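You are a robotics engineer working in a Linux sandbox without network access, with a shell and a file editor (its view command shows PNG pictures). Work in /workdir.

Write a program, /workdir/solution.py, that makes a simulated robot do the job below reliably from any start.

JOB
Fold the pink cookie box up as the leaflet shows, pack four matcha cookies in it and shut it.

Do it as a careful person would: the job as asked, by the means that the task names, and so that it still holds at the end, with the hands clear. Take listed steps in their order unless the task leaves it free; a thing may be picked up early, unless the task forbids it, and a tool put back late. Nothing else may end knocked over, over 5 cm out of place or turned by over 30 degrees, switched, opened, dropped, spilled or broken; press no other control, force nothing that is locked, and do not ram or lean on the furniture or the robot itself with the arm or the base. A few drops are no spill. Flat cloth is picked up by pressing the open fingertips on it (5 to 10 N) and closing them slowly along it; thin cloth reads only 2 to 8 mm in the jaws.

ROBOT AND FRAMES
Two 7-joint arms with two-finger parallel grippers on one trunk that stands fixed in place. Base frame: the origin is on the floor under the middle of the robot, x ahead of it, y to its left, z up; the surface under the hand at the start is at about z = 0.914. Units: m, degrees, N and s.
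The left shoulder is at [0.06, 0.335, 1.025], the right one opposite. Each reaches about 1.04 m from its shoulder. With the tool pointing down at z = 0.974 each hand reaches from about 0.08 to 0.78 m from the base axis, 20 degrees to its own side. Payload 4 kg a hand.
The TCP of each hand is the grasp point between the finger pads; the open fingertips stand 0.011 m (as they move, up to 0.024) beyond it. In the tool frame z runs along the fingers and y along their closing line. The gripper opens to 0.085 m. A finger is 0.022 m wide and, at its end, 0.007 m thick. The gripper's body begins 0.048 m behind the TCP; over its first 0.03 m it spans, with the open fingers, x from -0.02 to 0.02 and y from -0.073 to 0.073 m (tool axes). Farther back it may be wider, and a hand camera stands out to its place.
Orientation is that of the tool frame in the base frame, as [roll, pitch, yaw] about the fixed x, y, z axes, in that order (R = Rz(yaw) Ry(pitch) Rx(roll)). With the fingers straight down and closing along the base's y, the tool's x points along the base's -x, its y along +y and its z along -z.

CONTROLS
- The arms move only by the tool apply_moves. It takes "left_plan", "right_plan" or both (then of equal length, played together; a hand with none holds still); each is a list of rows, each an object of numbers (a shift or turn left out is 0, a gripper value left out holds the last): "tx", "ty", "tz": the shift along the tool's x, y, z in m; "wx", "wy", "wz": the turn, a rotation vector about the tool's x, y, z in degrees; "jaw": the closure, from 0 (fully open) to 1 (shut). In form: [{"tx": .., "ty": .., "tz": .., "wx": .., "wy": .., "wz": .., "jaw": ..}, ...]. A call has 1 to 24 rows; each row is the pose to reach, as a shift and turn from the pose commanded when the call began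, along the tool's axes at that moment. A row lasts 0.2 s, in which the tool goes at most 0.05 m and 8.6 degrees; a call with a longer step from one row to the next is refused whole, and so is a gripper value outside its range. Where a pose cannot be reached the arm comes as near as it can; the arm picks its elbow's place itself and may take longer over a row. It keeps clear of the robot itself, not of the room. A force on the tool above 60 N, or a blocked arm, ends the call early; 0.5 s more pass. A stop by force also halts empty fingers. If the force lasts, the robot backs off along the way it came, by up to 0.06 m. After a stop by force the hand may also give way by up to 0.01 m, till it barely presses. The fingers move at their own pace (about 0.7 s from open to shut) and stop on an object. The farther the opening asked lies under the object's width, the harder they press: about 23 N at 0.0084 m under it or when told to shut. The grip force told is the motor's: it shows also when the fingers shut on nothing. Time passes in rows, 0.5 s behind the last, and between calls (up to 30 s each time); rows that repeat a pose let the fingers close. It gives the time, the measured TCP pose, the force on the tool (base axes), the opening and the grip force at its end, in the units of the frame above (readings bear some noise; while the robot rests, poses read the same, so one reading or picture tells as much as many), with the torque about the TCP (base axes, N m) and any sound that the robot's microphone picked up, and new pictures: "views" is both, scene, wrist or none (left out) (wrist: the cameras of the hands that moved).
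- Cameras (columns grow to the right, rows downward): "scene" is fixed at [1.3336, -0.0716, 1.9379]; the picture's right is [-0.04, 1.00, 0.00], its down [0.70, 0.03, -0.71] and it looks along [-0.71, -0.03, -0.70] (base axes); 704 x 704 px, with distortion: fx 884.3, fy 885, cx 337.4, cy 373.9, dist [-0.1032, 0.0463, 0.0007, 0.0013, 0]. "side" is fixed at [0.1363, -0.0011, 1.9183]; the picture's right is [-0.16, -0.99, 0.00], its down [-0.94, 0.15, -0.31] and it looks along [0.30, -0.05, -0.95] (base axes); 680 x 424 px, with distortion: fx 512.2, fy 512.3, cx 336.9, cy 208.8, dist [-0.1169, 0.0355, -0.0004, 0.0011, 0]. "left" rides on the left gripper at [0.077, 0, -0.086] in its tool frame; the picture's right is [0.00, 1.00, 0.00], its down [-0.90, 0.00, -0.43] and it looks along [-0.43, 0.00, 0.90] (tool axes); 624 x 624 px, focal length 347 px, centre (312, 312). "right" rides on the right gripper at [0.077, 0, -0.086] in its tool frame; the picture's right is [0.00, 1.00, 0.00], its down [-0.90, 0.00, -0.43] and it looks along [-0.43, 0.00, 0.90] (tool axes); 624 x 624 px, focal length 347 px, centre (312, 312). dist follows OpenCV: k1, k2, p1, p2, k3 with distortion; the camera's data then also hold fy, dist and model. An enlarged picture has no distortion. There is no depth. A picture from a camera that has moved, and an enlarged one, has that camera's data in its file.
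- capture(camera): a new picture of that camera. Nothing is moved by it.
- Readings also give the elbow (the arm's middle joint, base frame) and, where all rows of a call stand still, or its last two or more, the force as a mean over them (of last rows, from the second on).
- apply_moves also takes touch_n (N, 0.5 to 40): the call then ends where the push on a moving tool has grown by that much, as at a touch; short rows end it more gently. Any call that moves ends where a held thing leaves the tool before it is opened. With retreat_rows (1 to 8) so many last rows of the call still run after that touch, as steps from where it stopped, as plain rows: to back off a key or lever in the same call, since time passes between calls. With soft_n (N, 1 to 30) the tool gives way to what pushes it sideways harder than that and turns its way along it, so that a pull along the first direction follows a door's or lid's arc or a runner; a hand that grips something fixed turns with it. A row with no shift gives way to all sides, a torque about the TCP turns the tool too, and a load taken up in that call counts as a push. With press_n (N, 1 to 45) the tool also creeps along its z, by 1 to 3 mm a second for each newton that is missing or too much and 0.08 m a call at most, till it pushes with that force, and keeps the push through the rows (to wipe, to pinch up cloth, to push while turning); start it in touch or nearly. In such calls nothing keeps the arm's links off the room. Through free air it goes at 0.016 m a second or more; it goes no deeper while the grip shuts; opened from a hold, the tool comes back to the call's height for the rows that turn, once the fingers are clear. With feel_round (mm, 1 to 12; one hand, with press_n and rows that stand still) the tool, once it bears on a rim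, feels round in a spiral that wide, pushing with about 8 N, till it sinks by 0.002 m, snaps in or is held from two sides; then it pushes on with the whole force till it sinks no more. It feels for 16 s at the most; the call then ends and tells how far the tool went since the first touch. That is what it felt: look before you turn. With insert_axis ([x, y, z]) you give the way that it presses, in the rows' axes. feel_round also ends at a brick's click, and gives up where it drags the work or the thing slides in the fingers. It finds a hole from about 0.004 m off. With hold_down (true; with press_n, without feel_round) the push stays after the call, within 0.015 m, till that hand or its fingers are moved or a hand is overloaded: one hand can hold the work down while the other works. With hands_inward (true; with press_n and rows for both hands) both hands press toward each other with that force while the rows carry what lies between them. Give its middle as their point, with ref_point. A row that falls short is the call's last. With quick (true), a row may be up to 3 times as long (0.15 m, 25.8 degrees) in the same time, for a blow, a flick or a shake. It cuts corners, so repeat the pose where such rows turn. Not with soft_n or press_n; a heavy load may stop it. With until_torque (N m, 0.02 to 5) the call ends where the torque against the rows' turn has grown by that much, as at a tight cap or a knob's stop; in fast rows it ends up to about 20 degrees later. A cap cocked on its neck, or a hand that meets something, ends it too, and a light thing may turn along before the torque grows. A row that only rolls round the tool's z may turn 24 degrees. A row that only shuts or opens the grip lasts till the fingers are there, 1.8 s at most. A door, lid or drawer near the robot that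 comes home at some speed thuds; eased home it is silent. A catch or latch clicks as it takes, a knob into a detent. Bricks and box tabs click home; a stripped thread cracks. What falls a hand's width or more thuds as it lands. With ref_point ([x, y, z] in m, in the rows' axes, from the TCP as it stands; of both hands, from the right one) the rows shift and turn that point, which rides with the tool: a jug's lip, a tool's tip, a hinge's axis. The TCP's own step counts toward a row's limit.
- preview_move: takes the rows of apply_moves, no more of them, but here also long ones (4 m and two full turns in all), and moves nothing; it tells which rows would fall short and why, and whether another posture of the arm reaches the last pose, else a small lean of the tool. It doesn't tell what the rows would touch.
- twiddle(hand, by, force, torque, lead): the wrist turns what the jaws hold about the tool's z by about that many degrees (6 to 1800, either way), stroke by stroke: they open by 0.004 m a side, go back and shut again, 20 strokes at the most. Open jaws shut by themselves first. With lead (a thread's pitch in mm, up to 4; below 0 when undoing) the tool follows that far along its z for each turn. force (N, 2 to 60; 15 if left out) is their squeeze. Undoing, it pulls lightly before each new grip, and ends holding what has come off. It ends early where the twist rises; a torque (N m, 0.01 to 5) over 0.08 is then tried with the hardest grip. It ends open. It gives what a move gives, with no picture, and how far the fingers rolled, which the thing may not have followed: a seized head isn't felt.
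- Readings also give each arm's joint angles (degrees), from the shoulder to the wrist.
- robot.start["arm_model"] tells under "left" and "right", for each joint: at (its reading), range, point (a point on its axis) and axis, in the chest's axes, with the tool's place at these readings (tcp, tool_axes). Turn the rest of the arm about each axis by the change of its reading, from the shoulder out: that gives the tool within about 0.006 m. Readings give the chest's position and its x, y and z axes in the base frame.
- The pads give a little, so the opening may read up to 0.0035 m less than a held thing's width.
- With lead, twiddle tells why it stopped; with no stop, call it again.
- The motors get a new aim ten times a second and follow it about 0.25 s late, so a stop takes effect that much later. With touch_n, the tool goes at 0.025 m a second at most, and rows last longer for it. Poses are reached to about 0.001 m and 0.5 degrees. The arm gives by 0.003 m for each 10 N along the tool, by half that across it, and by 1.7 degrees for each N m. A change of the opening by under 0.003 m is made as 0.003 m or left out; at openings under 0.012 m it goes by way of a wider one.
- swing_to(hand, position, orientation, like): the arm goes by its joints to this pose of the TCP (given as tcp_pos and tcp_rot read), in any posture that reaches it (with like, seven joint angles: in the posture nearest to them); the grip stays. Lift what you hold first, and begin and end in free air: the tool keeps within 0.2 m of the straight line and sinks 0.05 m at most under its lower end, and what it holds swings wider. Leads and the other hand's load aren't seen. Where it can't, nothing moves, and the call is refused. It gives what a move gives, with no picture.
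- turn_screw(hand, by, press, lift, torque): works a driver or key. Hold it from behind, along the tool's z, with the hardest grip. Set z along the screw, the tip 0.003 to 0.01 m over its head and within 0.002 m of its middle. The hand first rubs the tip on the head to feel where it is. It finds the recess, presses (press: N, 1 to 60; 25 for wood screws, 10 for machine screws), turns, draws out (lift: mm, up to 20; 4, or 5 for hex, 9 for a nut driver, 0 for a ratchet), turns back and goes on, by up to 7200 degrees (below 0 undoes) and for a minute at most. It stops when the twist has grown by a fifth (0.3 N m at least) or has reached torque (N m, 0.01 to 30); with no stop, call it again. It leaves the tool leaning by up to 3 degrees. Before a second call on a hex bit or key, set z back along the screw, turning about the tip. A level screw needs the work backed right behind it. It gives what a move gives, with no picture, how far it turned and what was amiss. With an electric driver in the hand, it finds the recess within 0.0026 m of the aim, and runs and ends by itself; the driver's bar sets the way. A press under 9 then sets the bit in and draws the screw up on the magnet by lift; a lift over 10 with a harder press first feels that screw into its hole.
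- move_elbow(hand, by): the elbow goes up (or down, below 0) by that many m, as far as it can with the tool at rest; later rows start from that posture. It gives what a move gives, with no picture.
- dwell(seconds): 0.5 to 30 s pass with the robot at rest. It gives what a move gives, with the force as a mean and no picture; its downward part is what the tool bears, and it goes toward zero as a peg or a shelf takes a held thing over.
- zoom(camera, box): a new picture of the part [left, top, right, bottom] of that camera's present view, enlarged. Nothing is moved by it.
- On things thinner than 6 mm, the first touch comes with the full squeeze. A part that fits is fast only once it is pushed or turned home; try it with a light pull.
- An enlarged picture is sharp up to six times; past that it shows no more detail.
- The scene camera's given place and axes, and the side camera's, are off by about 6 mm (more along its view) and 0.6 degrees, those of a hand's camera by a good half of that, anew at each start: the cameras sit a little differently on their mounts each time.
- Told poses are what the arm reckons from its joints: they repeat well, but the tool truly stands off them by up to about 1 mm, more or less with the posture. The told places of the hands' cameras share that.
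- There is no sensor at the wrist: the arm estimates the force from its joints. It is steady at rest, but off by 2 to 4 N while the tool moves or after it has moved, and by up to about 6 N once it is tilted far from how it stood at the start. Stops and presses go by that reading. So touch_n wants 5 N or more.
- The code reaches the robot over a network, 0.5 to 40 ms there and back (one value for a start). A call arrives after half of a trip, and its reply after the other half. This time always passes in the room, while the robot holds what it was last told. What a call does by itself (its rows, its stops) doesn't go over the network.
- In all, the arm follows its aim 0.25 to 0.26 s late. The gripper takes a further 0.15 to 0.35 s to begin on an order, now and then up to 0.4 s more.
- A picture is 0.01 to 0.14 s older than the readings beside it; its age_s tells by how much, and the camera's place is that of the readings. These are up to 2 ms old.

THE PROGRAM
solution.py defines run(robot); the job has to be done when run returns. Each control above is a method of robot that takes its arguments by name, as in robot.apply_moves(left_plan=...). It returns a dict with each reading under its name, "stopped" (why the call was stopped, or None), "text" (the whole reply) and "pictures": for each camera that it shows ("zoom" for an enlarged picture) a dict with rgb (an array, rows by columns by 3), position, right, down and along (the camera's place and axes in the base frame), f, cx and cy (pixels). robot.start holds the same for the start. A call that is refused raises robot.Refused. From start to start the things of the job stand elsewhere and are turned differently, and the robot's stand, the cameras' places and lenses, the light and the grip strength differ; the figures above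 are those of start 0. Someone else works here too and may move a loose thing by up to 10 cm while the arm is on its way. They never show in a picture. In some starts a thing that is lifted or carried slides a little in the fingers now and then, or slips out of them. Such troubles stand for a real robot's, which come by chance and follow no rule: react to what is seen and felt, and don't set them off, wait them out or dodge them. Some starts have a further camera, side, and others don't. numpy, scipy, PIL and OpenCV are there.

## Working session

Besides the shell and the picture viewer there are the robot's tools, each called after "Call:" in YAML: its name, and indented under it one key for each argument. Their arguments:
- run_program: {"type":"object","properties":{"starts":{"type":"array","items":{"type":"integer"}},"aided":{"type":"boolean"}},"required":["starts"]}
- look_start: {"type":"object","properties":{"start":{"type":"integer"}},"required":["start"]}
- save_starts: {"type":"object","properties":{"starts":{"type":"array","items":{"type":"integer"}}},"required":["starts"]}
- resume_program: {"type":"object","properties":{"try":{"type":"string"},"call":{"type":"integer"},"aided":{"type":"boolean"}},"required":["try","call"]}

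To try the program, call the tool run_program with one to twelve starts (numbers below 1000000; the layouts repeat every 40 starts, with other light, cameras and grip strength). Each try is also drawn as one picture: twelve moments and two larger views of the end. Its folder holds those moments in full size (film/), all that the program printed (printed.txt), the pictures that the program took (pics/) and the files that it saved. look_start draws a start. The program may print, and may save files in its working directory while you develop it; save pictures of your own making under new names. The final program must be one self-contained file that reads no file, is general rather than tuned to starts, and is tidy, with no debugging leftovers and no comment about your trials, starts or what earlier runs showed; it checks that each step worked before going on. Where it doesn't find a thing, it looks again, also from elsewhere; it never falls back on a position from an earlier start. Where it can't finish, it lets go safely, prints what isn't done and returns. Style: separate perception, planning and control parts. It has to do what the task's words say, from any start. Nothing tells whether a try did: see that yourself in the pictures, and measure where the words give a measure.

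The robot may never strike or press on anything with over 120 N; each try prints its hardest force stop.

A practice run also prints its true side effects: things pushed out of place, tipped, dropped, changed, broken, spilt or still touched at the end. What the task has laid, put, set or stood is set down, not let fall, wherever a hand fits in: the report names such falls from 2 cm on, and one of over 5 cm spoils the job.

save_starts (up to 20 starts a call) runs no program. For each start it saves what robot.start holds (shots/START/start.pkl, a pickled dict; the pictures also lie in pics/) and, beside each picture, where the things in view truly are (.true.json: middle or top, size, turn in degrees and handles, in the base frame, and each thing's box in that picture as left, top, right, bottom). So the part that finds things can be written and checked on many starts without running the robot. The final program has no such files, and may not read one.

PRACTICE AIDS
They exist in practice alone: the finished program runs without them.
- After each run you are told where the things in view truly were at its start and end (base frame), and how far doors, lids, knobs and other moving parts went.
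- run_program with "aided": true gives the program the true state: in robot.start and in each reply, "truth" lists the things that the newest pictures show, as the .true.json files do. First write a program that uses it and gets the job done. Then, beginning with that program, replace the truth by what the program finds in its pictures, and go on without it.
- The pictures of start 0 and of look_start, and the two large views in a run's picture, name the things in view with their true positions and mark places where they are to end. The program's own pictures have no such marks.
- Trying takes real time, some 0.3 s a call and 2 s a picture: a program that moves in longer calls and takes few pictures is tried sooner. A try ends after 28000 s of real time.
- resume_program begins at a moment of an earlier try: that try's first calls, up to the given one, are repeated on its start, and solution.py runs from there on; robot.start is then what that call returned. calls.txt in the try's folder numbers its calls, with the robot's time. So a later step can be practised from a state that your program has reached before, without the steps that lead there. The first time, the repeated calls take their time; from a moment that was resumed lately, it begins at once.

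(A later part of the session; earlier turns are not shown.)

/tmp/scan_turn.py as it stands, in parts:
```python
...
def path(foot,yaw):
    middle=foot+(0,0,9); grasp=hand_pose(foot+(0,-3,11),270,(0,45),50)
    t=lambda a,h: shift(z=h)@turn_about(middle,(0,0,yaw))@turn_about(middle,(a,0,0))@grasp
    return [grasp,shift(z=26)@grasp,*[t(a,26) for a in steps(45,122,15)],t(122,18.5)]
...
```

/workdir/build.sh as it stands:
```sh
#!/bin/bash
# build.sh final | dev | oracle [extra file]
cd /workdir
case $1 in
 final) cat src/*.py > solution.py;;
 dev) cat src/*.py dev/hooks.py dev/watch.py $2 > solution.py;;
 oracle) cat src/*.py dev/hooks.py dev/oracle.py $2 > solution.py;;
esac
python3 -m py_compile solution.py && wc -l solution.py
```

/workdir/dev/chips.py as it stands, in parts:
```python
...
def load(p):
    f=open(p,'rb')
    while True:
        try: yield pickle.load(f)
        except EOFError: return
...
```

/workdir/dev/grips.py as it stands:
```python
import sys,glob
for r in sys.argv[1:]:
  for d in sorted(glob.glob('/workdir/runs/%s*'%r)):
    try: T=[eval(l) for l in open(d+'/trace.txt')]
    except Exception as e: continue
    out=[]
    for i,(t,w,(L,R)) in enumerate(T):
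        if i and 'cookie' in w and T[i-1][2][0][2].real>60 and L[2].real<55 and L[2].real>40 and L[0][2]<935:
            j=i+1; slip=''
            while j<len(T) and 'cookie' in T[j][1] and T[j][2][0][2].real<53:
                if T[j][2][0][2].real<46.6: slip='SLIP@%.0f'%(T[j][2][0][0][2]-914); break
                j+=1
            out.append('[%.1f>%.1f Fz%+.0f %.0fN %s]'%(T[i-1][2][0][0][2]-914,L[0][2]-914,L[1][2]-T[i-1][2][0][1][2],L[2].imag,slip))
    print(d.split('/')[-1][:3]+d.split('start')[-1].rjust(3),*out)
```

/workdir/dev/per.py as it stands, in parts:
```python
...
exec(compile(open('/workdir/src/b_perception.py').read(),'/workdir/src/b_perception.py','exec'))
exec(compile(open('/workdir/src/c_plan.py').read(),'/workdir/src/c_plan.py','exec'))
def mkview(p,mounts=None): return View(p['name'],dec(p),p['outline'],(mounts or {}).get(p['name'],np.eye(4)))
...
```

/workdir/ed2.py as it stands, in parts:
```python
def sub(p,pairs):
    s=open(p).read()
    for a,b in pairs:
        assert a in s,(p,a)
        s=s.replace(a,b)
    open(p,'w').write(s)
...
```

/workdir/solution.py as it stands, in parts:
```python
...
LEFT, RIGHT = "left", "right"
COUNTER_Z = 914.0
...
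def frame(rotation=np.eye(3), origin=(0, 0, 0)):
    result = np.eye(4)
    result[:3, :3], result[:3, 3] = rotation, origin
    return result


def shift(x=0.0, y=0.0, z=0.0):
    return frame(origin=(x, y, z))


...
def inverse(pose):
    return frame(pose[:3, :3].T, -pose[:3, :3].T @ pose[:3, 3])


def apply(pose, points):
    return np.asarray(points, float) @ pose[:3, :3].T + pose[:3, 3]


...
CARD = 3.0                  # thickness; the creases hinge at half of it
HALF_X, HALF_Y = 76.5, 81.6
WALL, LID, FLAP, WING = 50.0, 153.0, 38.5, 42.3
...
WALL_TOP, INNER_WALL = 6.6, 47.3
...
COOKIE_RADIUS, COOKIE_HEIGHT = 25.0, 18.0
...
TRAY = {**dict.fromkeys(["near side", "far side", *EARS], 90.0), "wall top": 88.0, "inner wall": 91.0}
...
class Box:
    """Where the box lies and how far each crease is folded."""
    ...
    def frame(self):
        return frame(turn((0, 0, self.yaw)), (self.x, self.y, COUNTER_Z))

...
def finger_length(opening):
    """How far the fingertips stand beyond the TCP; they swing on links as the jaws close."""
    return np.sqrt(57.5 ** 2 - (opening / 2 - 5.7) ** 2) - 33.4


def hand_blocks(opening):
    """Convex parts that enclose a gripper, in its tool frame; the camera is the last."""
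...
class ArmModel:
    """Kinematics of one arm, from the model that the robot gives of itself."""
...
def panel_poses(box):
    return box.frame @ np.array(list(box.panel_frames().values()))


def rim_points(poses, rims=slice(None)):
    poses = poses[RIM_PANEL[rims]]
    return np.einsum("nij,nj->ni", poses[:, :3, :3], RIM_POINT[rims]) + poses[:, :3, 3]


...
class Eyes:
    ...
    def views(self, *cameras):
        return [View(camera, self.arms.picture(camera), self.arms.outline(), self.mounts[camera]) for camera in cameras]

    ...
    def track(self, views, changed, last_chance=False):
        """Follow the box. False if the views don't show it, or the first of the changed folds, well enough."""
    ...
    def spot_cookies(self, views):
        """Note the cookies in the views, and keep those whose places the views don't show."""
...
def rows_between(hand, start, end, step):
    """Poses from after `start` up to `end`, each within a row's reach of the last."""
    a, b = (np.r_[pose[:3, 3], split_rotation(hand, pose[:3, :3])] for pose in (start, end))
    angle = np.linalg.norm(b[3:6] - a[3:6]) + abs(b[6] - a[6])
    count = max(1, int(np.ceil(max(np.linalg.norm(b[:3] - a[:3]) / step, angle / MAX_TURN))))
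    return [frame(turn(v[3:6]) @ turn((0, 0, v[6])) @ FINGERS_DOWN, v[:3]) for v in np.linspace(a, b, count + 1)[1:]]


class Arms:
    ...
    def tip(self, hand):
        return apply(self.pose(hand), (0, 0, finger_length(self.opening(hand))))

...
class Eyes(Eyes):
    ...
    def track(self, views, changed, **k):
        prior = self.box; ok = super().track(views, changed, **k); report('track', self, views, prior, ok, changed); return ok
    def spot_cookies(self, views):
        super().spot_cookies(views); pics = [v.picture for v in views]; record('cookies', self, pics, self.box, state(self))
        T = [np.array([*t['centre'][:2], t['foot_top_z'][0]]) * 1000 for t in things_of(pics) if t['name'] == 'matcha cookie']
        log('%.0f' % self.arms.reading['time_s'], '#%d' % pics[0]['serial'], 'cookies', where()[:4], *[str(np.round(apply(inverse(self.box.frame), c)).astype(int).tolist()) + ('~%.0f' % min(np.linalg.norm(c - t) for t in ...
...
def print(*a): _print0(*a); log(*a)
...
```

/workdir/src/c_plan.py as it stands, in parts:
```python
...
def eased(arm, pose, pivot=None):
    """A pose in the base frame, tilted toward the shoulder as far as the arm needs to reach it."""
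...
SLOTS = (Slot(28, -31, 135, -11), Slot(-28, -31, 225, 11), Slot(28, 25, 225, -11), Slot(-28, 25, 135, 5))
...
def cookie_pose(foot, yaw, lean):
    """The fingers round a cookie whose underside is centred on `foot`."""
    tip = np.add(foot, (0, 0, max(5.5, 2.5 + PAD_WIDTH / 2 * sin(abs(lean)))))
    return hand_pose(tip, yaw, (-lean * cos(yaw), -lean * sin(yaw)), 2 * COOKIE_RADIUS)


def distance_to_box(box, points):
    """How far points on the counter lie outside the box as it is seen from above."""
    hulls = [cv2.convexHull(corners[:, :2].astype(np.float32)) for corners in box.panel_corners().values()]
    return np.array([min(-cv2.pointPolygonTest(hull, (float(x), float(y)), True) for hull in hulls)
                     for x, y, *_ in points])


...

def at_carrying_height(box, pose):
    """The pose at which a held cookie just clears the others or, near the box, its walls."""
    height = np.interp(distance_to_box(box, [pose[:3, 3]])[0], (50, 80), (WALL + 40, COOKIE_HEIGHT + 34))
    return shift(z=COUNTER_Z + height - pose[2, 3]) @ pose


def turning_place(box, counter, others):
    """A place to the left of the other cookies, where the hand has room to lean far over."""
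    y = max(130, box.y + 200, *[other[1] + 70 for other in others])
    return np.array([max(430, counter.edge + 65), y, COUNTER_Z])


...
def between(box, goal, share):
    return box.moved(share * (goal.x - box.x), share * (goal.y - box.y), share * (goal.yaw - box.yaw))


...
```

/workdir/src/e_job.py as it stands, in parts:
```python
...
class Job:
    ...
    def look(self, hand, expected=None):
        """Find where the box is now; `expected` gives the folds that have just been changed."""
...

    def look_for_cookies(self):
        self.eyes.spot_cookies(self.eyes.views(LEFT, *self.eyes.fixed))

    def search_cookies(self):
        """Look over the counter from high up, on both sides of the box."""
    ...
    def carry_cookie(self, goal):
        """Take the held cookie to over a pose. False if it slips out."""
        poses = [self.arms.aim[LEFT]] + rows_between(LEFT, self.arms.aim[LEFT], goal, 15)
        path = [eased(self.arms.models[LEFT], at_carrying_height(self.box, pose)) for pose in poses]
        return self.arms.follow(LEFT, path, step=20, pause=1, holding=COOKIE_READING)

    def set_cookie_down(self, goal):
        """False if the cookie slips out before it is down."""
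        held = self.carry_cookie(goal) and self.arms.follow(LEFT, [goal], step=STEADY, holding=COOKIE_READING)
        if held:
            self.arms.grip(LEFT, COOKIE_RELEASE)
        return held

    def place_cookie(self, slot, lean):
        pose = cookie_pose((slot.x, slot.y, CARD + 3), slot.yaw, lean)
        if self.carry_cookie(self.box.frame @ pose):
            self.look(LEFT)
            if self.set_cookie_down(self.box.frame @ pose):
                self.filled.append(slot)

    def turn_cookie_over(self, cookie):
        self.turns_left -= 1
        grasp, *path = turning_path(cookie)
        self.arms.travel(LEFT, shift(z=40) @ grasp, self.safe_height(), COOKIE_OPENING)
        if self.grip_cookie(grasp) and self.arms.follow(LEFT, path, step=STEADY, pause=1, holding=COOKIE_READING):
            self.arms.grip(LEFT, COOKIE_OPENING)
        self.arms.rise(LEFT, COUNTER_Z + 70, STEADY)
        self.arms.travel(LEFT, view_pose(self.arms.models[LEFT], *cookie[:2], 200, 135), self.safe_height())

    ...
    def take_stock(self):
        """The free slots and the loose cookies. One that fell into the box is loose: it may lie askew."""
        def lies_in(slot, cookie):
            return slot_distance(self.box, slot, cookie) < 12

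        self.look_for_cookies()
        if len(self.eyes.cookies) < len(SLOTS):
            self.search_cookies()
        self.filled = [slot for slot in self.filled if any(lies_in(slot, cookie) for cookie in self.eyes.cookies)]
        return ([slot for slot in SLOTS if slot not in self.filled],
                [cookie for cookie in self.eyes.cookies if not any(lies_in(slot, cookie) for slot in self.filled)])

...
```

```bash
cd /workdir; cut -c1-170 runs/065_start51/log.txt; python3 dev/grips.py 065
```

```text
586 #1 cookies take [-87, 208, 0]~1 [-33, 299, 0]~0 [107, 282, 0]~3 [66, 204, 0]~2
591 #4 cookies fetc [106, 285, 0]~1 [68, 204, 0]~4 [-87, 208, 0]~1 [-33, 299, 0]~0
592 #5 cookies fetc [67, 205, 0]~2 [106, 285, 0]~1 [-87, 208, 0]~1 [-33, 299, 0]~0
602 #6 fetch_cookie/place_cookie OK (463 18 0.1) err 2.0 1.9 -0.2 0.85 [120, 208, 139]  nwg=78
DROPPED
608 #9 cookies take [-34, 296, 0]~1 [-88, 205, 0]~1 [64, 202, 0]~1 [26, -32, 3]~2
611 #12 cookies fetc [26, -30, 3]~4 [-34, 296, 0]~1 [-88, 205, 0]~1 [64, 202, 0]~1
612 #13 cookies fetc [26, -30, 3]~4 [-34, 296, 0]~1 [-88, 205, 0]~1 [64, 202, 0]~1
618 #14 fetch_cookie/place_cookie OK (463 19 0.1) err 1.8 2.2 -0.2 0.85 [120, 203, 139] 
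625 #17 cookies take [-34, 295, 0]~1 [-88, 205, 0]~1 [64, 202, 0]~2 [30, -32, 3]~2
629 #20 cookies fetc [64, 206, 0]~3 [-34, 295, 0]~1 [-88, 205, 0]~1 [30, -32, 3]~2
630 #21 cookies fetc [63, 205, 0]~2 [-34, 295, 0]~1 [-88, 205, 0]~1 [30, -32, 3]~2
638 #22 fetch_cookie/place_cookie OK (463 18 0.0) err 1.2 1.5 -0.3 0.87 [83, 213, 151] 
DROPPED
644 #25 cookies take [-87, 206, 0]~0 [-34, 296, 0]~1 [-29, -33, 3]~1 [30, -34, 3]~1
648 #28 cookies fetc [30, -33, 3]~0 [-30, -32, 3]~0 [-87, 206, 0]~0 [-34, 296, 0]~1
649 #29 cookies fetc [30, -34, 3]~1 [-31, -32, 3]~1 [-87, 206, 0]~0 [-34, 296, 0]~1
654 #30 fetch_cookie/place_cookie OK (463 18 0.0) err 1.2 1.8 -0.3 0.87 [85, 216, 152] 
662 #33 cookies take [-87, 206, 0]~0 [-34, 296, 0]~1 [-26, -31, 3]~1 [31, -34, 3]~1
666 #36 cookies fetc [-34, 298, 0]~2 [-86, 205, 0]~2 [-26, -31, 3]~1 [31, -34, 3]~1
668 #37 cookies fetc [-34, 298, 0]~2 [-82, 204, 0]~6 [-26, -31, 3]~1 [31, -34, 3]~1
676 #38 fetch_cookie/place_cookie OK (462 16 0.1) err 0.8 0.0 -0.2 0.86 [55, 204, 147] 
684 #41 cookies take [-87, 210, 0]~2 [-26, -29, 3]~0 [31, -31, 3]~0 [28, 26, 3]~1
688 #44 cookies fetc [-87, 209, 0]~2 [-26, -29, 3]~0 [31, -31, 3]~0 [28, 26, 3]~1
689 #45 cookies fetc [-87, 209, 0]~2 [-26, -29, 3]~0 [31, -31, 3]~0 [28, 26, 3]~1
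697 #46 fetch_cookie/place_cookie OK (462 19 0.0) err 0.8 2.2 -0.3 0.91 [93, 228, 149] 
DROPPED
703 #49 cookies take [-26, -30, 3]~1 [31, -33, 3]~1 [-28, 26, 3]~3 [28, 24, 3]~2
706 #52 cookies fetc [31, -31, 3]~3 [28, 26, 3]~3 [-29, 28, 3]~5 [-27, -28, 3]~4
707 #53 cookies fetc [31, -32, 3]~2 [29, 25, 3]~3 [-27, -29, 3]~3 [-29, 28, 3]~5
712 #54 fetch_cookie/place_cookie OK (462 19 0.3) err 1.1 2.3 -0.0 0.89 [90, 224, 152] 
719 #57 cookies take [31, -33, 3]~1 [-26, -30, 3]~2 [28, 24, 3]~2 [-25, 24, 3]~2
722 #60 stop_box/approach OK (463 19 0.2) err 1.4 2.5 -0.1 0.93 [218, 263, 127]  nwg=97/98
734 #63 bend_lid/approach OK (462 16 0.2) err 1.1 0.1 -0.1 0.89 [72, 251, 29] 
!!! JobError shut_lid/bend_lid INJECTED
775 #69 attempt/start_afresh OK (463 20 0.1) err 1.2 1.1 -0.2 0.93 [250, 291, 193]  bw=51 lid=47/47 flap=56/56
793 #72 stop_box/approach OK (462 21 -0.0) err 1.1 2.3 -0.3 0.94 [264, 289, 154] 
802 #75 bend_lid/approach OK (462 18 -0.1) err 0.4 -1.6 -0.2 0.87 [111, 265, 31]  fw=85/89
829 #78 shut_lid/take_over_lid OK (462 19 0.2) err -0.2 -0.3 -0.1 0.82 [84, 118, 123]  bw=89/86 lid=71/74 fwg=89/96
851 #81 shut_lid/tuck_lid OK (462 23 0.1) err 0.5 2.4 0.1 0.81 [117, 96, 108]  bw=88/87 lid=87/87 flap=91/91 nwg=99/95 fwg=94/96
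877 #84 attempt/shut_lid OK (462 22 0.1) err 0.3 1.3 0.1 0.91 [122, 131, 112]  bw=89/88 lid=96/93 fwg=81/95
065 51 [9.3>5.7 Fz-0 11N ] [11.8>8.2 Fz+0 10N ] [9.7>6.1 Fz+1 12N ] [11.7>8.2 Fz-0 9N ] [8.4>4.9 Fz+0 11N ] [10.1>6.1 Fz+0 12N ] [11.8>8.4 Fz-0 12N ]
```

```bash
cd /workdir && python3 - <<'E'
from ed2 import *
between('src/c_plan.py','def at_carrying_height','def turning_place','''def at_carrying_height(box, pose):
    """The pose at which a held cookie just clears the others or, where it is near them, the box's walls."""
    cookie = apply(pose, (0, 0, 20))
    x, y, _ = apply(inverse(box.frame), cookie)
    inside, outside = 75 - max(abs(x), abs(y + WALL_TOP / 2)), distance_to_box(box, [cookie])[0]
    levels = (WALL + 40, COOKIE_HEIGHT + 37)
    height = min(np.interp(inside, (38, 47), levels), np.interp(outside, (50, 80), levels))
    return shift(z=COUNTER_Z + height - pose[2, 3]) @ pose


''')
between('src/e_job.py','    def place_cookie','    def turn_cookie_over','''    def place_cookie(self, slot, lean):
        """Stop short of the box to see where it is now, then lift the held cookie in."""
        pose = cookie_pose((slot.x, slot.y, CARD + 3), slot.yaw, lean)
        outside = distance_to_box(self.box, [self.arms.tip(LEFT)])[0] > 0
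        if outside and not self.carry_cookie(self.box.frame @ shift(y=HALF_Y + 85 - slot.y) @ pose):
            return
        self.look(LEFT)
        if self.set_cookie_down(self.box.frame @ pose):
            self.filled.append(slot)

''')
sub('src/e_job.py',[('''    def look_for_cookies(self):
        self.eyes.spot_cookies(self.eyes.views(LEFT, *self.eyes.fixed))

''',''),('''        self.look_for_cookies()
''','''        views = self.eyes.views(LEFT, *self.eyes.fixed)
        self.eyes.track(views, [])
        self.eyes.spot_cookies(views)
''')])
E
./build.sh final && cat > /tmp/t3.py <<'E'
import sys,time,pickle; sys.path.insert(0,'/workdir')
from solution import *
start=pickle.load(open('/workdir/shots/0/start.pkl','rb'))
arm=ArmModel(start,LEFT)
faces=[ConvexHull(p).equations for p in hand_blocks(48.5)]
for bx,by in ((375,-120),(548,-110),(460,20)):
  box=Box(bx,by,0,{**TRAY,'front wall':90,'back wall':40,'flap':55,'near wing':96,'far wing':96})
  rims=rim_points(panel_poses(box))
  for s in SLOTS:
    goal=box.frame@cookie_pose((s.x,s.y,6),s.yaw,s.lean)
    a=at_carrying_height(box,box.frame@shift(y=HALF_Y+85-s.y)@inverse(box.frame)@goal)
    poses=[a]+rows_between(LEFT,a,goal,15); path=[eased(arm,at_carrying_height(box,p)) for p in poses]
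    fine=[q for p0,p1 in zip(path,path[1:]+[goal]) for q in rows_between(LEFT,p0,p1,2)]
    hand=min(min((apply(inverse(p),rims)@f[:,:3].T+f[:,3]).max(axis=1).min() for f in faces) for p in fine)
    def ck(p):
        c=apply(p,(0,0,finger_length(50)))-(0,0,5.5); d=rims-c; w=rims[:,2]>930
        return np.maximum(np.hypot(d[w,0],d[w,1])-25,-d[w,2]).min()
    print(bx,s,'hand %.1f cookie %.1f'%(hand,min(map(ck,fine))),[int(apply(p,(0,0,finger_length(50)))[2]-5.5-914) for p in path])
E
python3 /tmp/t3.py
```

```text
1865 solution.py
375 Slot(x=28, y=-31, yaw=135, lean=-11) hand 4.0 cookie 10.6 [29, 39, 56, 64, 64, 64, 64, 64, 64, 64, 32, 29, 29, 29, 29]
375 Slot(x=-28, y=-31, yaw=225, lean=11) hand 4.0 cookie 10.6 [29, 39, 56, 64, 64, 64, 64, 64, 64, 64, 32, 29, 29, 29, 29]
375 Slot(x=28, y=25, yaw=225, lean=-11) hand 3.8 cookie 10.6 [29, 39, 56, 64, 64, 64, 64, 64, 64, 64, 29]
375 Slot(x=-28, y=25, yaw=135, lean=5) hand 1.5 cookie 10.3 [28, 39, 56, 63, 63, 63, 63, 63, 63, 63, 29]
548 Slot(x=28, y=-31, yaw=135, lean=-11) hand 4.0 cookie 10.6 [29, 39, 56, 64, 64, 64, 64, 64, 64, 64, 32, 29, 29, 29, 29]
548 Slot(x=-28, y=-31, yaw=225, lean=11) hand 4.0 cookie 10.6 [29, 39, 56, 64, 64, 64, 64, 64, 64, 64, 32, 29, 29, 29, 29]
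548 Slot(x=28, y=25, yaw=225, lean=-11) hand 3.8 cookie 10.6 [29, 39, 56, 64, 64, 64, 64, 64, 64, 64, 29]
548 Slot(x=-28, y=25, yaw=135, lean=5) hand 1.5 cookie 10.3 [28, 39, 56, 63, 63, 63, 63, 63, 63, 63, 29]
460 Slot(x=28, y=-31, yaw=135, lean=-11) hand 4.0 cookie 10.6 [29, 39, 56, 64, 64, 64, 64, 64, 64, 64, 32, 29, 29, 29, 29]
460 Slot(x=-28, y=-31, yaw=225, lean=11) hand 4.0 cookie 10.6 [29, 39, 56, 64, 64, 64, 64, 64, 64, 64, 32, 29, 29, 29, 29]
460 Slot(x=28, y=25, yaw=225, lean=-11) hand 3.8 cookie 10.6 [29, 39, 56, 64, 64, 64, 64, 64, 64, 64, 29]
460 Slot(x=-28, y=25, yaw=135, lean=5) hand 1.5 cookie 10.3 [28, 39, 56, 63, 63, 63, 63, 63, 63, 63, 29]
```

```bash
cd /workdir && cat dev/noside.py; ./build.sh dev dev/noside.py; for d in runs/06[34]*; do grep -h "^counter" $d/log.txt | tail -1; done | cut -d' ' -f4- | sort | uniq -c
```

```text
_eyes_init = Eyes.__init__
def _init(self, arms):
    if round(arms.robot.start['left_tcp_pos'][0] * 1e4) % 2 == 0:
        arms.robot.start['pictures'].pop('side', None); log('NO SIDE')
    _eyes_init(self, arms)
Eyes.__init__ = _init
1960 solution.py
     24 ['scene', 'side']
```

Call:
run_program:
  starts: [51,80,87,89,90,91,92,93,94,95,97,99]
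  aided: true

```text
start 51: the program ran to its end; ended at 774 s after 521 calls; force stops 0; side effects: none; picture: runs/066_start51/film.png
truly, at the start (base frame, m): pink cookie box middle [0.479, -0.003, 0.915], turned 169.0 degrees; matcha cookie middle [0.526, 0.222, 0.923], turned 50.0 degrees; pink cookie box inside top [0.478, -0.004, 0.917], turned 169.0 degrees; matcha cookie middle [0.566, 0.301, 0.923], turned 102.0 degrees; matcha cookie middle [0.375, 0.224, 0.923], turned -1.0 degrees; matcha cookie middle [0.428, 0.315, 0.923], turned -115.0 degrees; pink cookie box left side middle [0.579, -0.022, 0.915], turned to -0.0 degrees (shut 90.0, open 0.0); pink cookie box left back ear middle [0.558, -0.126, 0.915], turned to 0.0 degrees (shut 90.0, open 0.0); pink cookie box back wall middle [0.459, -0.108, 0.915], turned to -0.0 degrees (shut 90.0, open 0.0); pink cookie box left front ear middle [0.599, 0.084, 0.915], turned to -0.0 degrees (shut 90.0, open 0.0); pink cookie box front wall middle [0.499, 0.102, 0.915], turned to -0.0 degrees (shut 90.0, open 0.0); pink cookie box wall top middle [0.504, 0.13, 0.915], turned to -0.0 degrees (shut 90.0, open 0.0); pink cookie box right side middle [0.379, 0.016, 0.915], turned to -0.0 degrees (shut 90.0, open 0.0); box leaflet middle [0.757, 0.08, 1.038], turned -91.0 degrees; pink cookie box right back ear middle [0.359, -0.088, 0.915], turned to 0.0 degrees (shut 90.0, open 0.0); pink cookie box inner wall middle [0.509, 0.157, 0.915], turned to 0.0 degrees (shut 90.0, open 0.0)
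truly, at the end (base frame, m): pink cookie box middle [0.462, 0.02, 0.915], turned -180.0 degrees; white rose middle [0.702, 0.586, 0.93], turned -103.0 degrees; pink cookie box back wall middle [0.462, -0.063, 0.941], turned to 87.5 degrees (shut 90.0, open 0.0); pink cookie box wall top middle [0.461, 0.098, 0.965], turned to 93.1 degrees (shut 90.0, open 0.0); pink cookie box front wall middle [0.461, 0.102, 0.941], turned to 89.4 degrees (shut 90.0, open 0.0); white rose middle [0.726, 0.622, 0.942], turned -143.0 degrees; pink cookie box inner wall middle [0.461, 0.095, 0.94], turned to 86.1 degrees (shut 90.0, open 0.0); white rose middle [0.719, 0.549, 0.93], turned -99.0 degrees; pink cookie box lid flap middle [0.461, 0.09, 0.944], turned to 86.8 degrees (shut 90.0, open 0.0); pink cookie box left back ear middle [0.511, -0.058, 0.941], turned to 89.4 degrees (shut 90.0, open 0.0); pink cookie box left front ear middle [0.508, 0.099, 0.941], turned to 89.6 degrees (shut 90.0, open 0.0); pink cookie box right lid wing middle [0.392, 0.015, 0.946], turned to 96.7 degrees (shut 90.0, open 0.0); pink cookie box lid middle [0.462, 0.013, 0.965], turned to 92.9 degrees (shut 90.0, open 0.0); pink cookie box right side middle [0.385, 0.019, 0.941], turned to 89.9 degrees (shut 90.0, open 0.0); white rose middle [0.744, 0.573, 0.93], turned -96.0 degrees; white rose middle [0.762, 0.619, 0.943], turned -64.0 degrees
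truly, parts that move: pink cookie box left side turns from 90 (shut) to 0 (open) degrees: -0 at the start, -0 to 145.4 on the way, 89.8 at the end; pink cookie box left back ear turns from 90 (shut) to 0 (open) degrees: 0 at the start, -25.8 to 159.7 on the way, 89.4 at the end; pink cookie box back wall turns from 90 (shut) to 0 (open) degrees: -0 at the start, -0.1 to 90.5 on the way, 87.5 at the end; pink cookie box left front ear turns from 90 (shut) to 0 (open) degrees: -0 at the start, -25.8 to 150.9 on the way, 89.6 at the end; pink cookie box front wall turns from 90 (shut) to 0 (open) degrees: -0 at the start, -0 to 90.6 on the way, 89.4 at the end; pink cookie box wall top turns from 90 (shut) to 0 (open) degrees: -0 at the start, -0 to 98.1 on the way, 93.1 at the end; pink cookie box right side turns from 90 (shut) to 0 (open) degrees: -0 at the start, -0 to 145.5 on the way, 89.9 at the end; pink cookie box right back ear turns from 90 (shut) to 0 (open) degrees: 0 at the start, -25.9 to 157.7 on the way, 90.3 at the end
The box is folded, packed with four cookies and shut.

start 80: the program ran to its end; ended at 790 s after 475 calls; force stops 0; side effects: none; picture: runs/066_start80/film.png
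truly, at the start (base frame, m): pink cookie box middle [0.445, -0.122, 0.915], turned -153.0 degrees; matcha cookie middle [0.443, 0.211, 0.923], turned -16.0 degrees; pink cookie box inside top [0.446, -0.124, 0.917], turned -153.0 degrees; matcha cookie middle [0.627, 0.112, 0.923], turned 112.0 degrees; matcha cookie middle [0.365, 0.103, 0.923], turned -78.0 degrees; matcha cookie middle [0.538, 0.09, 0.923], turned 72.0 degrees; pink cookie box right side middle [0.354, -0.168, 0.915], turned to -0.0 degrees (shut 90.0, open 0.0); pink cookie box left side middle [0.536, -0.076, 0.915], turned to -0.0 degrees (shut 90.0, open 0.0); pink cookie box front wall middle [0.397, -0.027, 0.915], turned to -0.0 degrees (shut 90.0, open 0.0); pink cookie box back wall middle [0.493, -0.218, 0.915], turned to -0.0 degrees (shut 90.0, open 0.0); pink cookie box wall top middle [0.384, -0.002, 0.915], turned to -0.0 degrees (shut 90.0, open 0.0); pink cookie box right back ear middle [0.403, -0.263, 0.915], turned to 0.0 degrees (shut 90.0, open 0.0); pink cookie box right front ear middle [0.306, -0.072, 0.915], turned to -0.0 degrees (shut 90.0, open 0.0); pink cookie box left back ear middle [0.584, -0.171, 0.915], turned to 0.0 degrees (shut 90.0, open 0.0); pink cookie box left front ear middle [0.487, 0.019, 0.915], turned to -0.0 degrees (shut 90.0, open 0.0); pink cookie box inner wall middle [0.372, 0.023, 0.915], turned to 0.0 degrees (shut 90.0, open 0.0)
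truly, at the end (base frame, m): pink cookie box middle [0.448, -0.103, 0.915], turned 180.0 degrees; matcha cookie middle [0.476, -0.137, 0.926], turned 66.0 degrees; matcha cookie middle [0.421, -0.131, 0.926], turned 131.0 degrees; matcha cookie middle [0.477, -0.077, 0.926], turned 44.0 degrees; matcha cookie middle [0.422, -0.08, 0.926], turned -108.0 degrees; pink cookie box right back ear middle [0.399, -0.181, 0.941], turned to 89.4 degrees (shut 90.0, open 0.0); pink cookie box back wall middle [0.448, -0.186, 0.941], turned to 87.6 degrees (shut 90.0, open 0.0); pink cookie box left back ear middle [0.497, -0.182, 0.941], turned to 89.5 degrees (shut 90.0, open 0.0); pink cookie box right lid wing middle [0.379, -0.107, 0.945], turned to 96.4 degrees (shut 90.0, open 0.0); pink cookie box lid middle [0.448, -0.11, 0.964], turned to 93.6 degrees (shut 90.0, open 0.0); pink cookie box right side middle [0.372, -0.103, 0.941], turned to 89.5 degrees (shut 90.0, open 0.0); white rose middle [0.702, 0.536, 0.93], turned -103.0 degrees; white rose middle [0.726, 0.572, 0.942], turned -143.0 degrees; pink cookie box left lid wing middle [0.519, -0.108, 0.945], turned to 95.5 degrees (shut 90.0, open 0.0); pink cookie box left side middle [0.525, -0.104, 0.941], turned to 89.5 degrees (shut 90.0, open 0.0); white rose middle [0.719, 0.499, 0.93], turned -99.0 degrees
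truly, parts that move: pink cookie box right side turns from 90 (shut) to 0 (open) degrees: -0 at the start, -0 to 145.6 on the way, 89.5 at the end; pink cookie box left side turns from 90 (shut) to 0 (open) degrees: -0 at the start, -0 to 146.6 on the way, 89.5 at the end; pink cookie box front wall turns from 90 (shut) to 0 (open) degrees: -0 at the start, -0 to 90.5 on the way, 89.4 at the end; pink cookie box back wall turns from 90 (shut) to 0 (open) degrees: -0 at the start, -0.3 to 90.5 on the way, 87.6 at the end; pink cookie box wall top turns from 90 (shut) to 0 (open) degrees: -0 at the start, -0 to 98.1 on the way, 88.6 at the end; pink cookie box right back ear turns from 90 (shut) to 0 (open) degrees: 0 at the start, -26.4 to 158.2 on the way, 89.4 at the end; pink cookie box right front ear turns from 90 (shut) to 0 (open) degrees: -0 at the start, -26.5 to 150.9 on the way, 89.6 at the end; pink cookie box left back ear turns from 90 (shut) to 0 (open) degrees: 0 at the start, -27.9 to 159.6 on the way, 89.5 at the end
The box is folded, packed with four cookies and shut.

start 87: the program ran to its end; ended at 817 s after 471 calls; force stops 0; side effects: none; picture: runs/066_start87/film.png
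truly, at the start (base frame, m): pink cookie box middle [0.417, -0.109, 0.915], turned -162.0 degrees; matcha cookie middle [0.406, 0.169, 0.923], turned -36.0 degrees; pink cookie box inside top [0.418, -0.111, 0.917], turned -162.0 degrees; matcha cookie middle [0.491, 0.114, 0.923], turned 20.0 degrees; matcha cookie middle [0.453, 0.269, 0.923], turned -60.0 degrees; matcha cookie middle [0.598, 0.188, 0.923], turned 128.0 degrees; pink cookie box inner wall middle [0.367, 0.046, 0.915], turned to 0.0 degrees (shut 90.0, open 0.0); pink cookie box right side middle [0.32, -0.14, 0.915], turned to -0.0 degrees (shut 90.0, open 0.0); pink cookie box wall top middle [0.376, 0.02, 0.915], turned to -0.0 degrees (shut 90.0, open 0.0); pink cookie box left front ear middle [0.481, 0.024, 0.915], turned to -0.0 degrees (shut 90.0, open 0.0); pink cookie box right front ear middle [0.288, -0.038, 0.915], turned to -0.0 degrees (shut 90.0, open 0.0); pink cookie box front wall middle [0.384, -0.007, 0.915], turned to -0.0 degrees (shut 90.0, open 0.0); pink cookie box right back ear middle [0.353, -0.241, 0.915], turned to 0.0 degrees (shut 90.0, open 0.0); pink cookie box back wall middle [0.45, -0.211, 0.915], turned to -0.0 degrees (shut 90.0, open 0.0); pink cookie box left side middle [0.514, -0.078, 0.915], turned to -0.0 degrees (shut 90.0, open 0.0); pink cookie box left back ear middle [0.546, -0.179, 0.915], turned to 0.0 degrees (shut 90.0, open 0.0)
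truly, at the end (base frame, m): pink cookie box middle [0.45, -0.089, 0.915], turned 180.0 degrees; matcha cookie middle [0.479, -0.119, 0.926], turned 97.0 degrees; pink cookie box inside top [0.45, -0.091, 0.917], turned 180.0 degrees; matcha cookie middle [0.423, -0.118, 0.926], turned 78.0 degrees; matcha cookie middle [0.423, -0.064, 0.926], turned -66.0 degrees; pink cookie box right back ear middle [0.401, -0.167, 0.941], turned to 89.4 degrees (shut 90.0, open 0.0); pink cookie box back wall middle [0.45, -0.172, 0.941], turned to 87.6 degrees (shut 90.0, open 0.0); pink cookie box left back ear middle [0.498, -0.168, 0.941], turned to 89.4 degrees (shut 90.0, open 0.0); pink cookie box right lid wing middle [0.38, -0.093, 0.944], turned to 96.3 degrees (shut 90.0, open 0.0); pink cookie box lid middle [0.45, -0.096, 0.964], turned to 93.8 degrees (shut 90.0, open 0.0); pink cookie box right side middle [0.374, -0.088, 0.941], turned to 89.8 degrees (shut 90.0, open 0.0); white rose middle [0.702, 0.536, 0.93], turned -103.0 degrees; white rose middle [0.726, 0.572, 0.942], turned -143.0 degrees; pink cookie box left lid wing middle [0.52, -0.094, 0.944], turned to 95.9 degrees (shut 90.0, open 0.0); pink cookie box left side middle [0.527, -0.089, 0.941], turned to 89.5 degrees (shut 90.0, open 0.0); white rose middle [0.719, 0.499, 0.93], turned -99.0 degrees
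truly, parts that move: pink cookie box inner wall turns from 90 (shut) to 0 (open) degrees: 0 at the start, 0 to 110.1 on the way, 92.3 at the end; pink cookie box right side turns from 90 (shut) to 0 (open) degrees: -0 at the start, -0 to 145.6 on the way, 89.8 at the end; pink cookie box wall top turns from 90 (shut) to 0 (open) degrees: -0 at the start, -0 to 98.2 on the way, 86.9 at the end; pink cookie box left front ear turns from 90 (shut) to 0 (open) degrees: -0 at the start, -27.9 to 150.5 on the way, 89.6 at the end; pink cookie box right front ear turns from 90 (shut) to 0 (open) degrees: -0 at the start, -26.3 to 150.5 on the way, 89.6 at the end; pink cookie box front wall turns from 90 (shut) to 0 (open) degrees: -0 at the start, -0 to 90.6 on the way, 89.4 at the end; pink cookie box right back ear turns from 90 (shut) to 0 (open) degrees: 0 at the start, -26.3 to 157.1 on the way, 89.4 at the end; pink cookie box back wall turns from 90 (shut) to 0 (open) degrees: -0 at the start, -0.1 to 90.5 on the way, 87.6 at the end
The box is folded, packed with four cookies and shut.

start 89: the program ran to its end; ended at 851 s after 504 calls; force stops 0; side effects: none; picture: runs/066_start89/film.png
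truly, at the start (base frame, m): pink cookie box middle [0.465, -0.21, 0.915], turned 170.0 degrees; matcha cookie middle [0.564, 0.045, 0.923], turned 114.0 degrees; pink cookie box inside top [0.464, -0.212, 0.917], turned 170.0 degrees; matcha cookie middle [0.306, 0.033, 0.923], turned -62.0 degrees; matcha cookie middle [0.476, 0.022, 0.923], turned 50.0 degrees; matcha cookie middle [0.398, 0.042, 0.923], turned -9.0 degrees; pink cookie box right front ear middle [0.382, -0.087, 0.915], turned to -0.0 degrees (shut 90.0, open 0.0); pink cookie box inner wall middle [0.492, -0.049, 0.915], turned to 0.0 degrees (shut 90.0, open 0.0); pink cookie box wall top middle [0.487, -0.077, 0.915], turned to -0.0 degrees (shut 90.0, open 0.0); pink cookie box front wall middle [0.482, -0.105, 0.915], turned to -0.0 degrees (shut 90.0, open 0.0); pink cookie box right side middle [0.364, -0.193, 0.915], turned to -0.0 degrees (shut 90.0, open 0.0); pink cookie box right back ear middle [0.347, -0.298, 0.915], turned to 0.0 degrees (shut 90.0, open 0.0); white rose middle [0.652, 0.386, 0.93], turned -103.0 degrees; white rose middle [0.669, 0.349, 0.93], turned -99.0 degrees; pink cookie box back wall middle [0.447, -0.315, 0.915], turned to -0.0 degrees (shut 90.0, open 0.0); white rose middle [0.676, 0.422, 0.942], turned -143.0 degrees
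truly, at the end (base frame, m): pink cookie box middle [0.375, -0.121, 0.915], turned -179.0 degrees; matcha cookie middle [0.404, -0.153, 0.926], turned 85.0 degrees; pink cookie box inside top [0.375, -0.123, 0.917], turned -179.0 degrees; matcha cookie middle [0.348, -0.15, 0.926], turned 81.0 degrees; matcha cookie middle [0.402, -0.096, 0.926], turned 81.0 degrees; matcha cookie middle [0.348, -0.098, 0.926], turned -61.0 degrees; pink cookie box back wall middle [0.376, -0.204, 0.941], turned to 87.6 degrees (shut 90.0, open 0.0); pink cookie box right back ear middle [0.328, -0.201, 0.941], turned to 89.4 degrees (shut 90.0, open 0.0); pink cookie box left back ear middle [0.425, -0.199, 0.941], turned to 89.4 degrees (shut 90.0, open 0.0); pink cookie box lid middle [0.375, -0.128, 0.964], turned to 93.4 degrees (shut 90.0, open 0.0); pink cookie box right lid wing middle [0.306, -0.127, 0.945], turned to 97.6 degrees (shut 90.0, open 0.0); pink cookie box right side middle [0.298, -0.123, 0.941], turned to 89.5 degrees (shut 90.0, open 0.0); pink cookie box left lid wing middle [0.445, -0.124, 0.945], turned to 95.4 degrees (shut 90.0, open 0.0); white rose middle [0.676, 0.422, 0.942], turned -143.0 degrees; pink cookie box left side middle [0.452, -0.12, 0.941], turned to 89.5 degrees (shut 90.0, open 0.0); white rose middle [0.652, 0.386, 0.93], turned -103.0 degrees
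truly, parts that move: pink cookie box right front ear turns from 90 (shut) to 0 (open) degrees: -0 at the start, -27.9 to 150.3 on the way, 89.6 at the end; pink cookie box inner wall turns from 90 (shut) to 0 (open) degrees: 0 at the start, 0 to 110 on the way, 95.9 at the end; pink cookie box wall top turns from 90 (shut) to 0 (open) degrees: -0 at the start, -0 to 98 on the way, 83.3 at the end; pink cookie box front wall turns from 90 (shut) to 0 (open) degrees: -0 at the start, -0 to 90.5 on the way, 89.5 at the end; pink cookie box right side turns from 90 (shut) to 0 (open) degrees: -0 at the start, -0 to 146.6 on the way, 89.5 at the end; pink cookie box right back ear turns from 90 (shut) to 0 (open) degrees: 0 at the start, -27.9 to 162.3 on the way, 89.4 at the end; pink cookie box back wall turns from 90 (shut) to 0 (open) degrees: -0 at the start, -0.2 to 90.5 on the way, 87.6 at the end; pink cookie box right lid wing turns from 90 (shut) to 0 (open) degrees: 0 at the start, 0 to 167.9 on the way, 97.6 at the end
The box is folded, packed with four cookies and shut.

start 90: the program ran to its end; ended at 804 s after 480 calls; force stops 0; side effects: none; picture: runs/066_start90/film.png
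truly, at the start (base frame, m): pink cookie box middle [0.591, -0.133, 0.915], turned 148.0 degrees; matcha cookie middle [0.535, 0.091, 0.923], turned -3.0 degrees; pink cookie box inside top [0.59, -0.134, 0.917], turned 148.0 degrees; matcha cookie middle [0.752, 0.099, 0.923], turned 103.0 degrees; matcha cookie middle [0.516, 0.166, 0.923], turned -78.0 degrees; matcha cookie middle [0.643, 0.109, 0.923], turned 50.0 degrees; pink cookie box right back ear middle [0.448, -0.169, 0.915], turned to 0.0 degrees (shut 90.0, open 0.0); pink cookie box right lid wing middle [0.402, -0.264, 0.915], turned to 0.0 degrees (shut 90.0, open 0.0); pink cookie box right side middle [0.504, -0.079, 0.915], turned to -0.0 degrees (shut 90.0, open 0.0); pink cookie box back wall middle [0.534, -0.223, 0.915], turned to -0.0 degrees (shut 90.0, open 0.0); pink cookie box lid middle [0.481, -0.31, 0.915], turned to -0.0 degrees (shut 90.0, open 0.0); pink cookie box right front ear middle [0.561, 0.012, 0.915], turned to -0.0 degrees (shut 90.0, open 0.0); pink cookie box lid flap middle [0.43, -0.392, 0.915], turned to 0.0 degrees (shut 90.0, open 0.0); pink cookie box left back ear middle [0.621, -0.276, 0.915], turned to 0.0 degrees (shut 90.0, open 0.0); pink cookie box left lid wing middle [0.557, -0.36, 0.915], turned to 0.0 degrees (shut 90.0, open 0.0); pink cookie box front wall middle [0.647, -0.042, 0.915], turned to -0.0 degrees (shut 90.0, open 0.0)
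truly, at the end (base frame, m): pink cookie box middle [0.546, -0.108, 0.915], turned -179.0 degrees; matcha cookie middle [0.575, -0.137, 0.926], turned 74.0 degrees; pink cookie box inside top [0.546, -0.109, 0.917], turned -179.0 degrees; matcha cookie middle [0.519, -0.137, 0.926], turned 70.0 degrees; matcha cookie middle [0.575, -0.081, 0.926], turned 71.0 degrees; matcha cookie middle [0.519, -0.083, 0.926], turned -107.0 degrees; pink cookie box right back ear middle [0.499, -0.187, 0.941], turned to 89.4 degrees (shut 90.0, open 0.0); pink cookie box back wall middle [0.548, -0.19, 0.941], turned to 87.6 degrees (shut 90.0, open 0.0); pink cookie box right lid wing middle [0.477, -0.113, 0.945], turned to 97.2 degrees (shut 90.0, open 0.0); pink cookie box right side middle [0.47, -0.109, 0.941], turned to 89.5 degrees (shut 90.0, open 0.0); pink cookie box left back ear middle [0.596, -0.185, 0.941], turned to 89.4 degrees (shut 90.0, open 0.0); pink cookie box lid middle [0.546, -0.115, 0.964], turned to 93.5 degrees (shut 90.0, open 0.0); pink cookie box left lid wing middle [0.616, -0.111, 0.945], turned to 96.1 degrees (shut 90.0, open 0.0)
truly, parts that move: pink cookie box right back ear turns from 90 (shut) to 0 (open) degrees: 0 at the start, -25.6 to 155.5 on the way, 89.4 at the end; pink cookie box right lid wing turns from 90 (shut) to 0 (open) degrees: 0 at the start, 0 to 167.4 on the way, 97.2 at the end; pink cookie box right side turns from 90 (shut) to 0 (open) degrees: -0 at the start, -0 to 145.3 on the way, 89.5 at the end; pink cookie box back wall turns from 90 (shut) to 0 (open) degrees: -0 at the start, -0.2 to 90.5 on the way, 87.6 at the end; pink cookie box lid turns from 90 (shut) to 0 (open) degrees: -0 at the start, -0.4 to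 93.6 on the way, 93.5 at the end; pink cookie box right front ear turns from 90 (shut) to 0 (open) degrees: -0 at the start, -25.6 to 149.8 on the way, 89.6 at the end; pink cookie box lid flap turns from 90 (shut) to 0 (open) degrees: 0 at the start, 0 to 103.1 on the way, 86.2 at the end; pink cookie box left back ear turns from 90 (shut) to 0 (open) degrees: 0 at the start, -27.5 to 157.7 on the way, 89.4 at the end
The box is folded, packed with four cookies and shut.

start 91: the program ran to its end; ended at 773 s after 519 calls; force stops 0; side effects: none; picture: runs/066_start91/film.png
truly, at the start (base frame, m): pink cookie box middle [0.479, -0.003, 0.915], turned 169.0 degrees; matcha cookie middle [0.526, 0.222, 0.923], turned 50.0 degrees; pink cookie box inside top [0.478, -0.004, 0.917], turned 169.0 degrees; matcha cookie middle [0.566, 0.301, 0.923], turned 102.0 degrees; matcha cookie middle [0.375, 0.224, 0.923], turned -1.0 degrees; matcha cookie middle [0.428, 0.315, 0.923], turned -115.0 degrees; pink cookie box right side middle [0.379, 0.016, 0.915], turned to -0.0 degrees (shut 90.0, open 0.0); pink cookie box back wall middle [0.459, -0.108, 0.915], turned to -0.0 degrees (shut 90.0, open 0.0); pink cookie box left side middle [0.579, -0.022, 0.915], turned to -0.0 degrees (shut 90.0, open 0.0); pink cookie box right back ear middle [0.359, -0.088, 0.915], turned to 0.0 degrees (shut 90.0, open 0.0); pink cookie box front wall middle [0.499, 0.102, 0.915], turned to -0.0 degrees (shut 90.0, open 0.0); pink cookie box left back ear middle [0.558, -0.126, 0.915], turned to 0.0 degrees (shut 90.0, open 0.0); pink cookie box right front ear middle [0.399, 0.122, 0.915], turned to -0.0 degrees (shut 90.0, open 0.0); pink cookie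 box wall top middle [0.504, 0.13, 0.915], turned to -0.0 degrees (shut 90.0, open 0.0); pink cookie box left front ear middle [0.599, 0.084, 0.915], turned to -0.0 degrees (shut 90.0, open 0.0); pink cookie box inner wall middle [0.509, 0.157, 0.915], turned to 0.0 degrees (shut 90.0, open 0.0)
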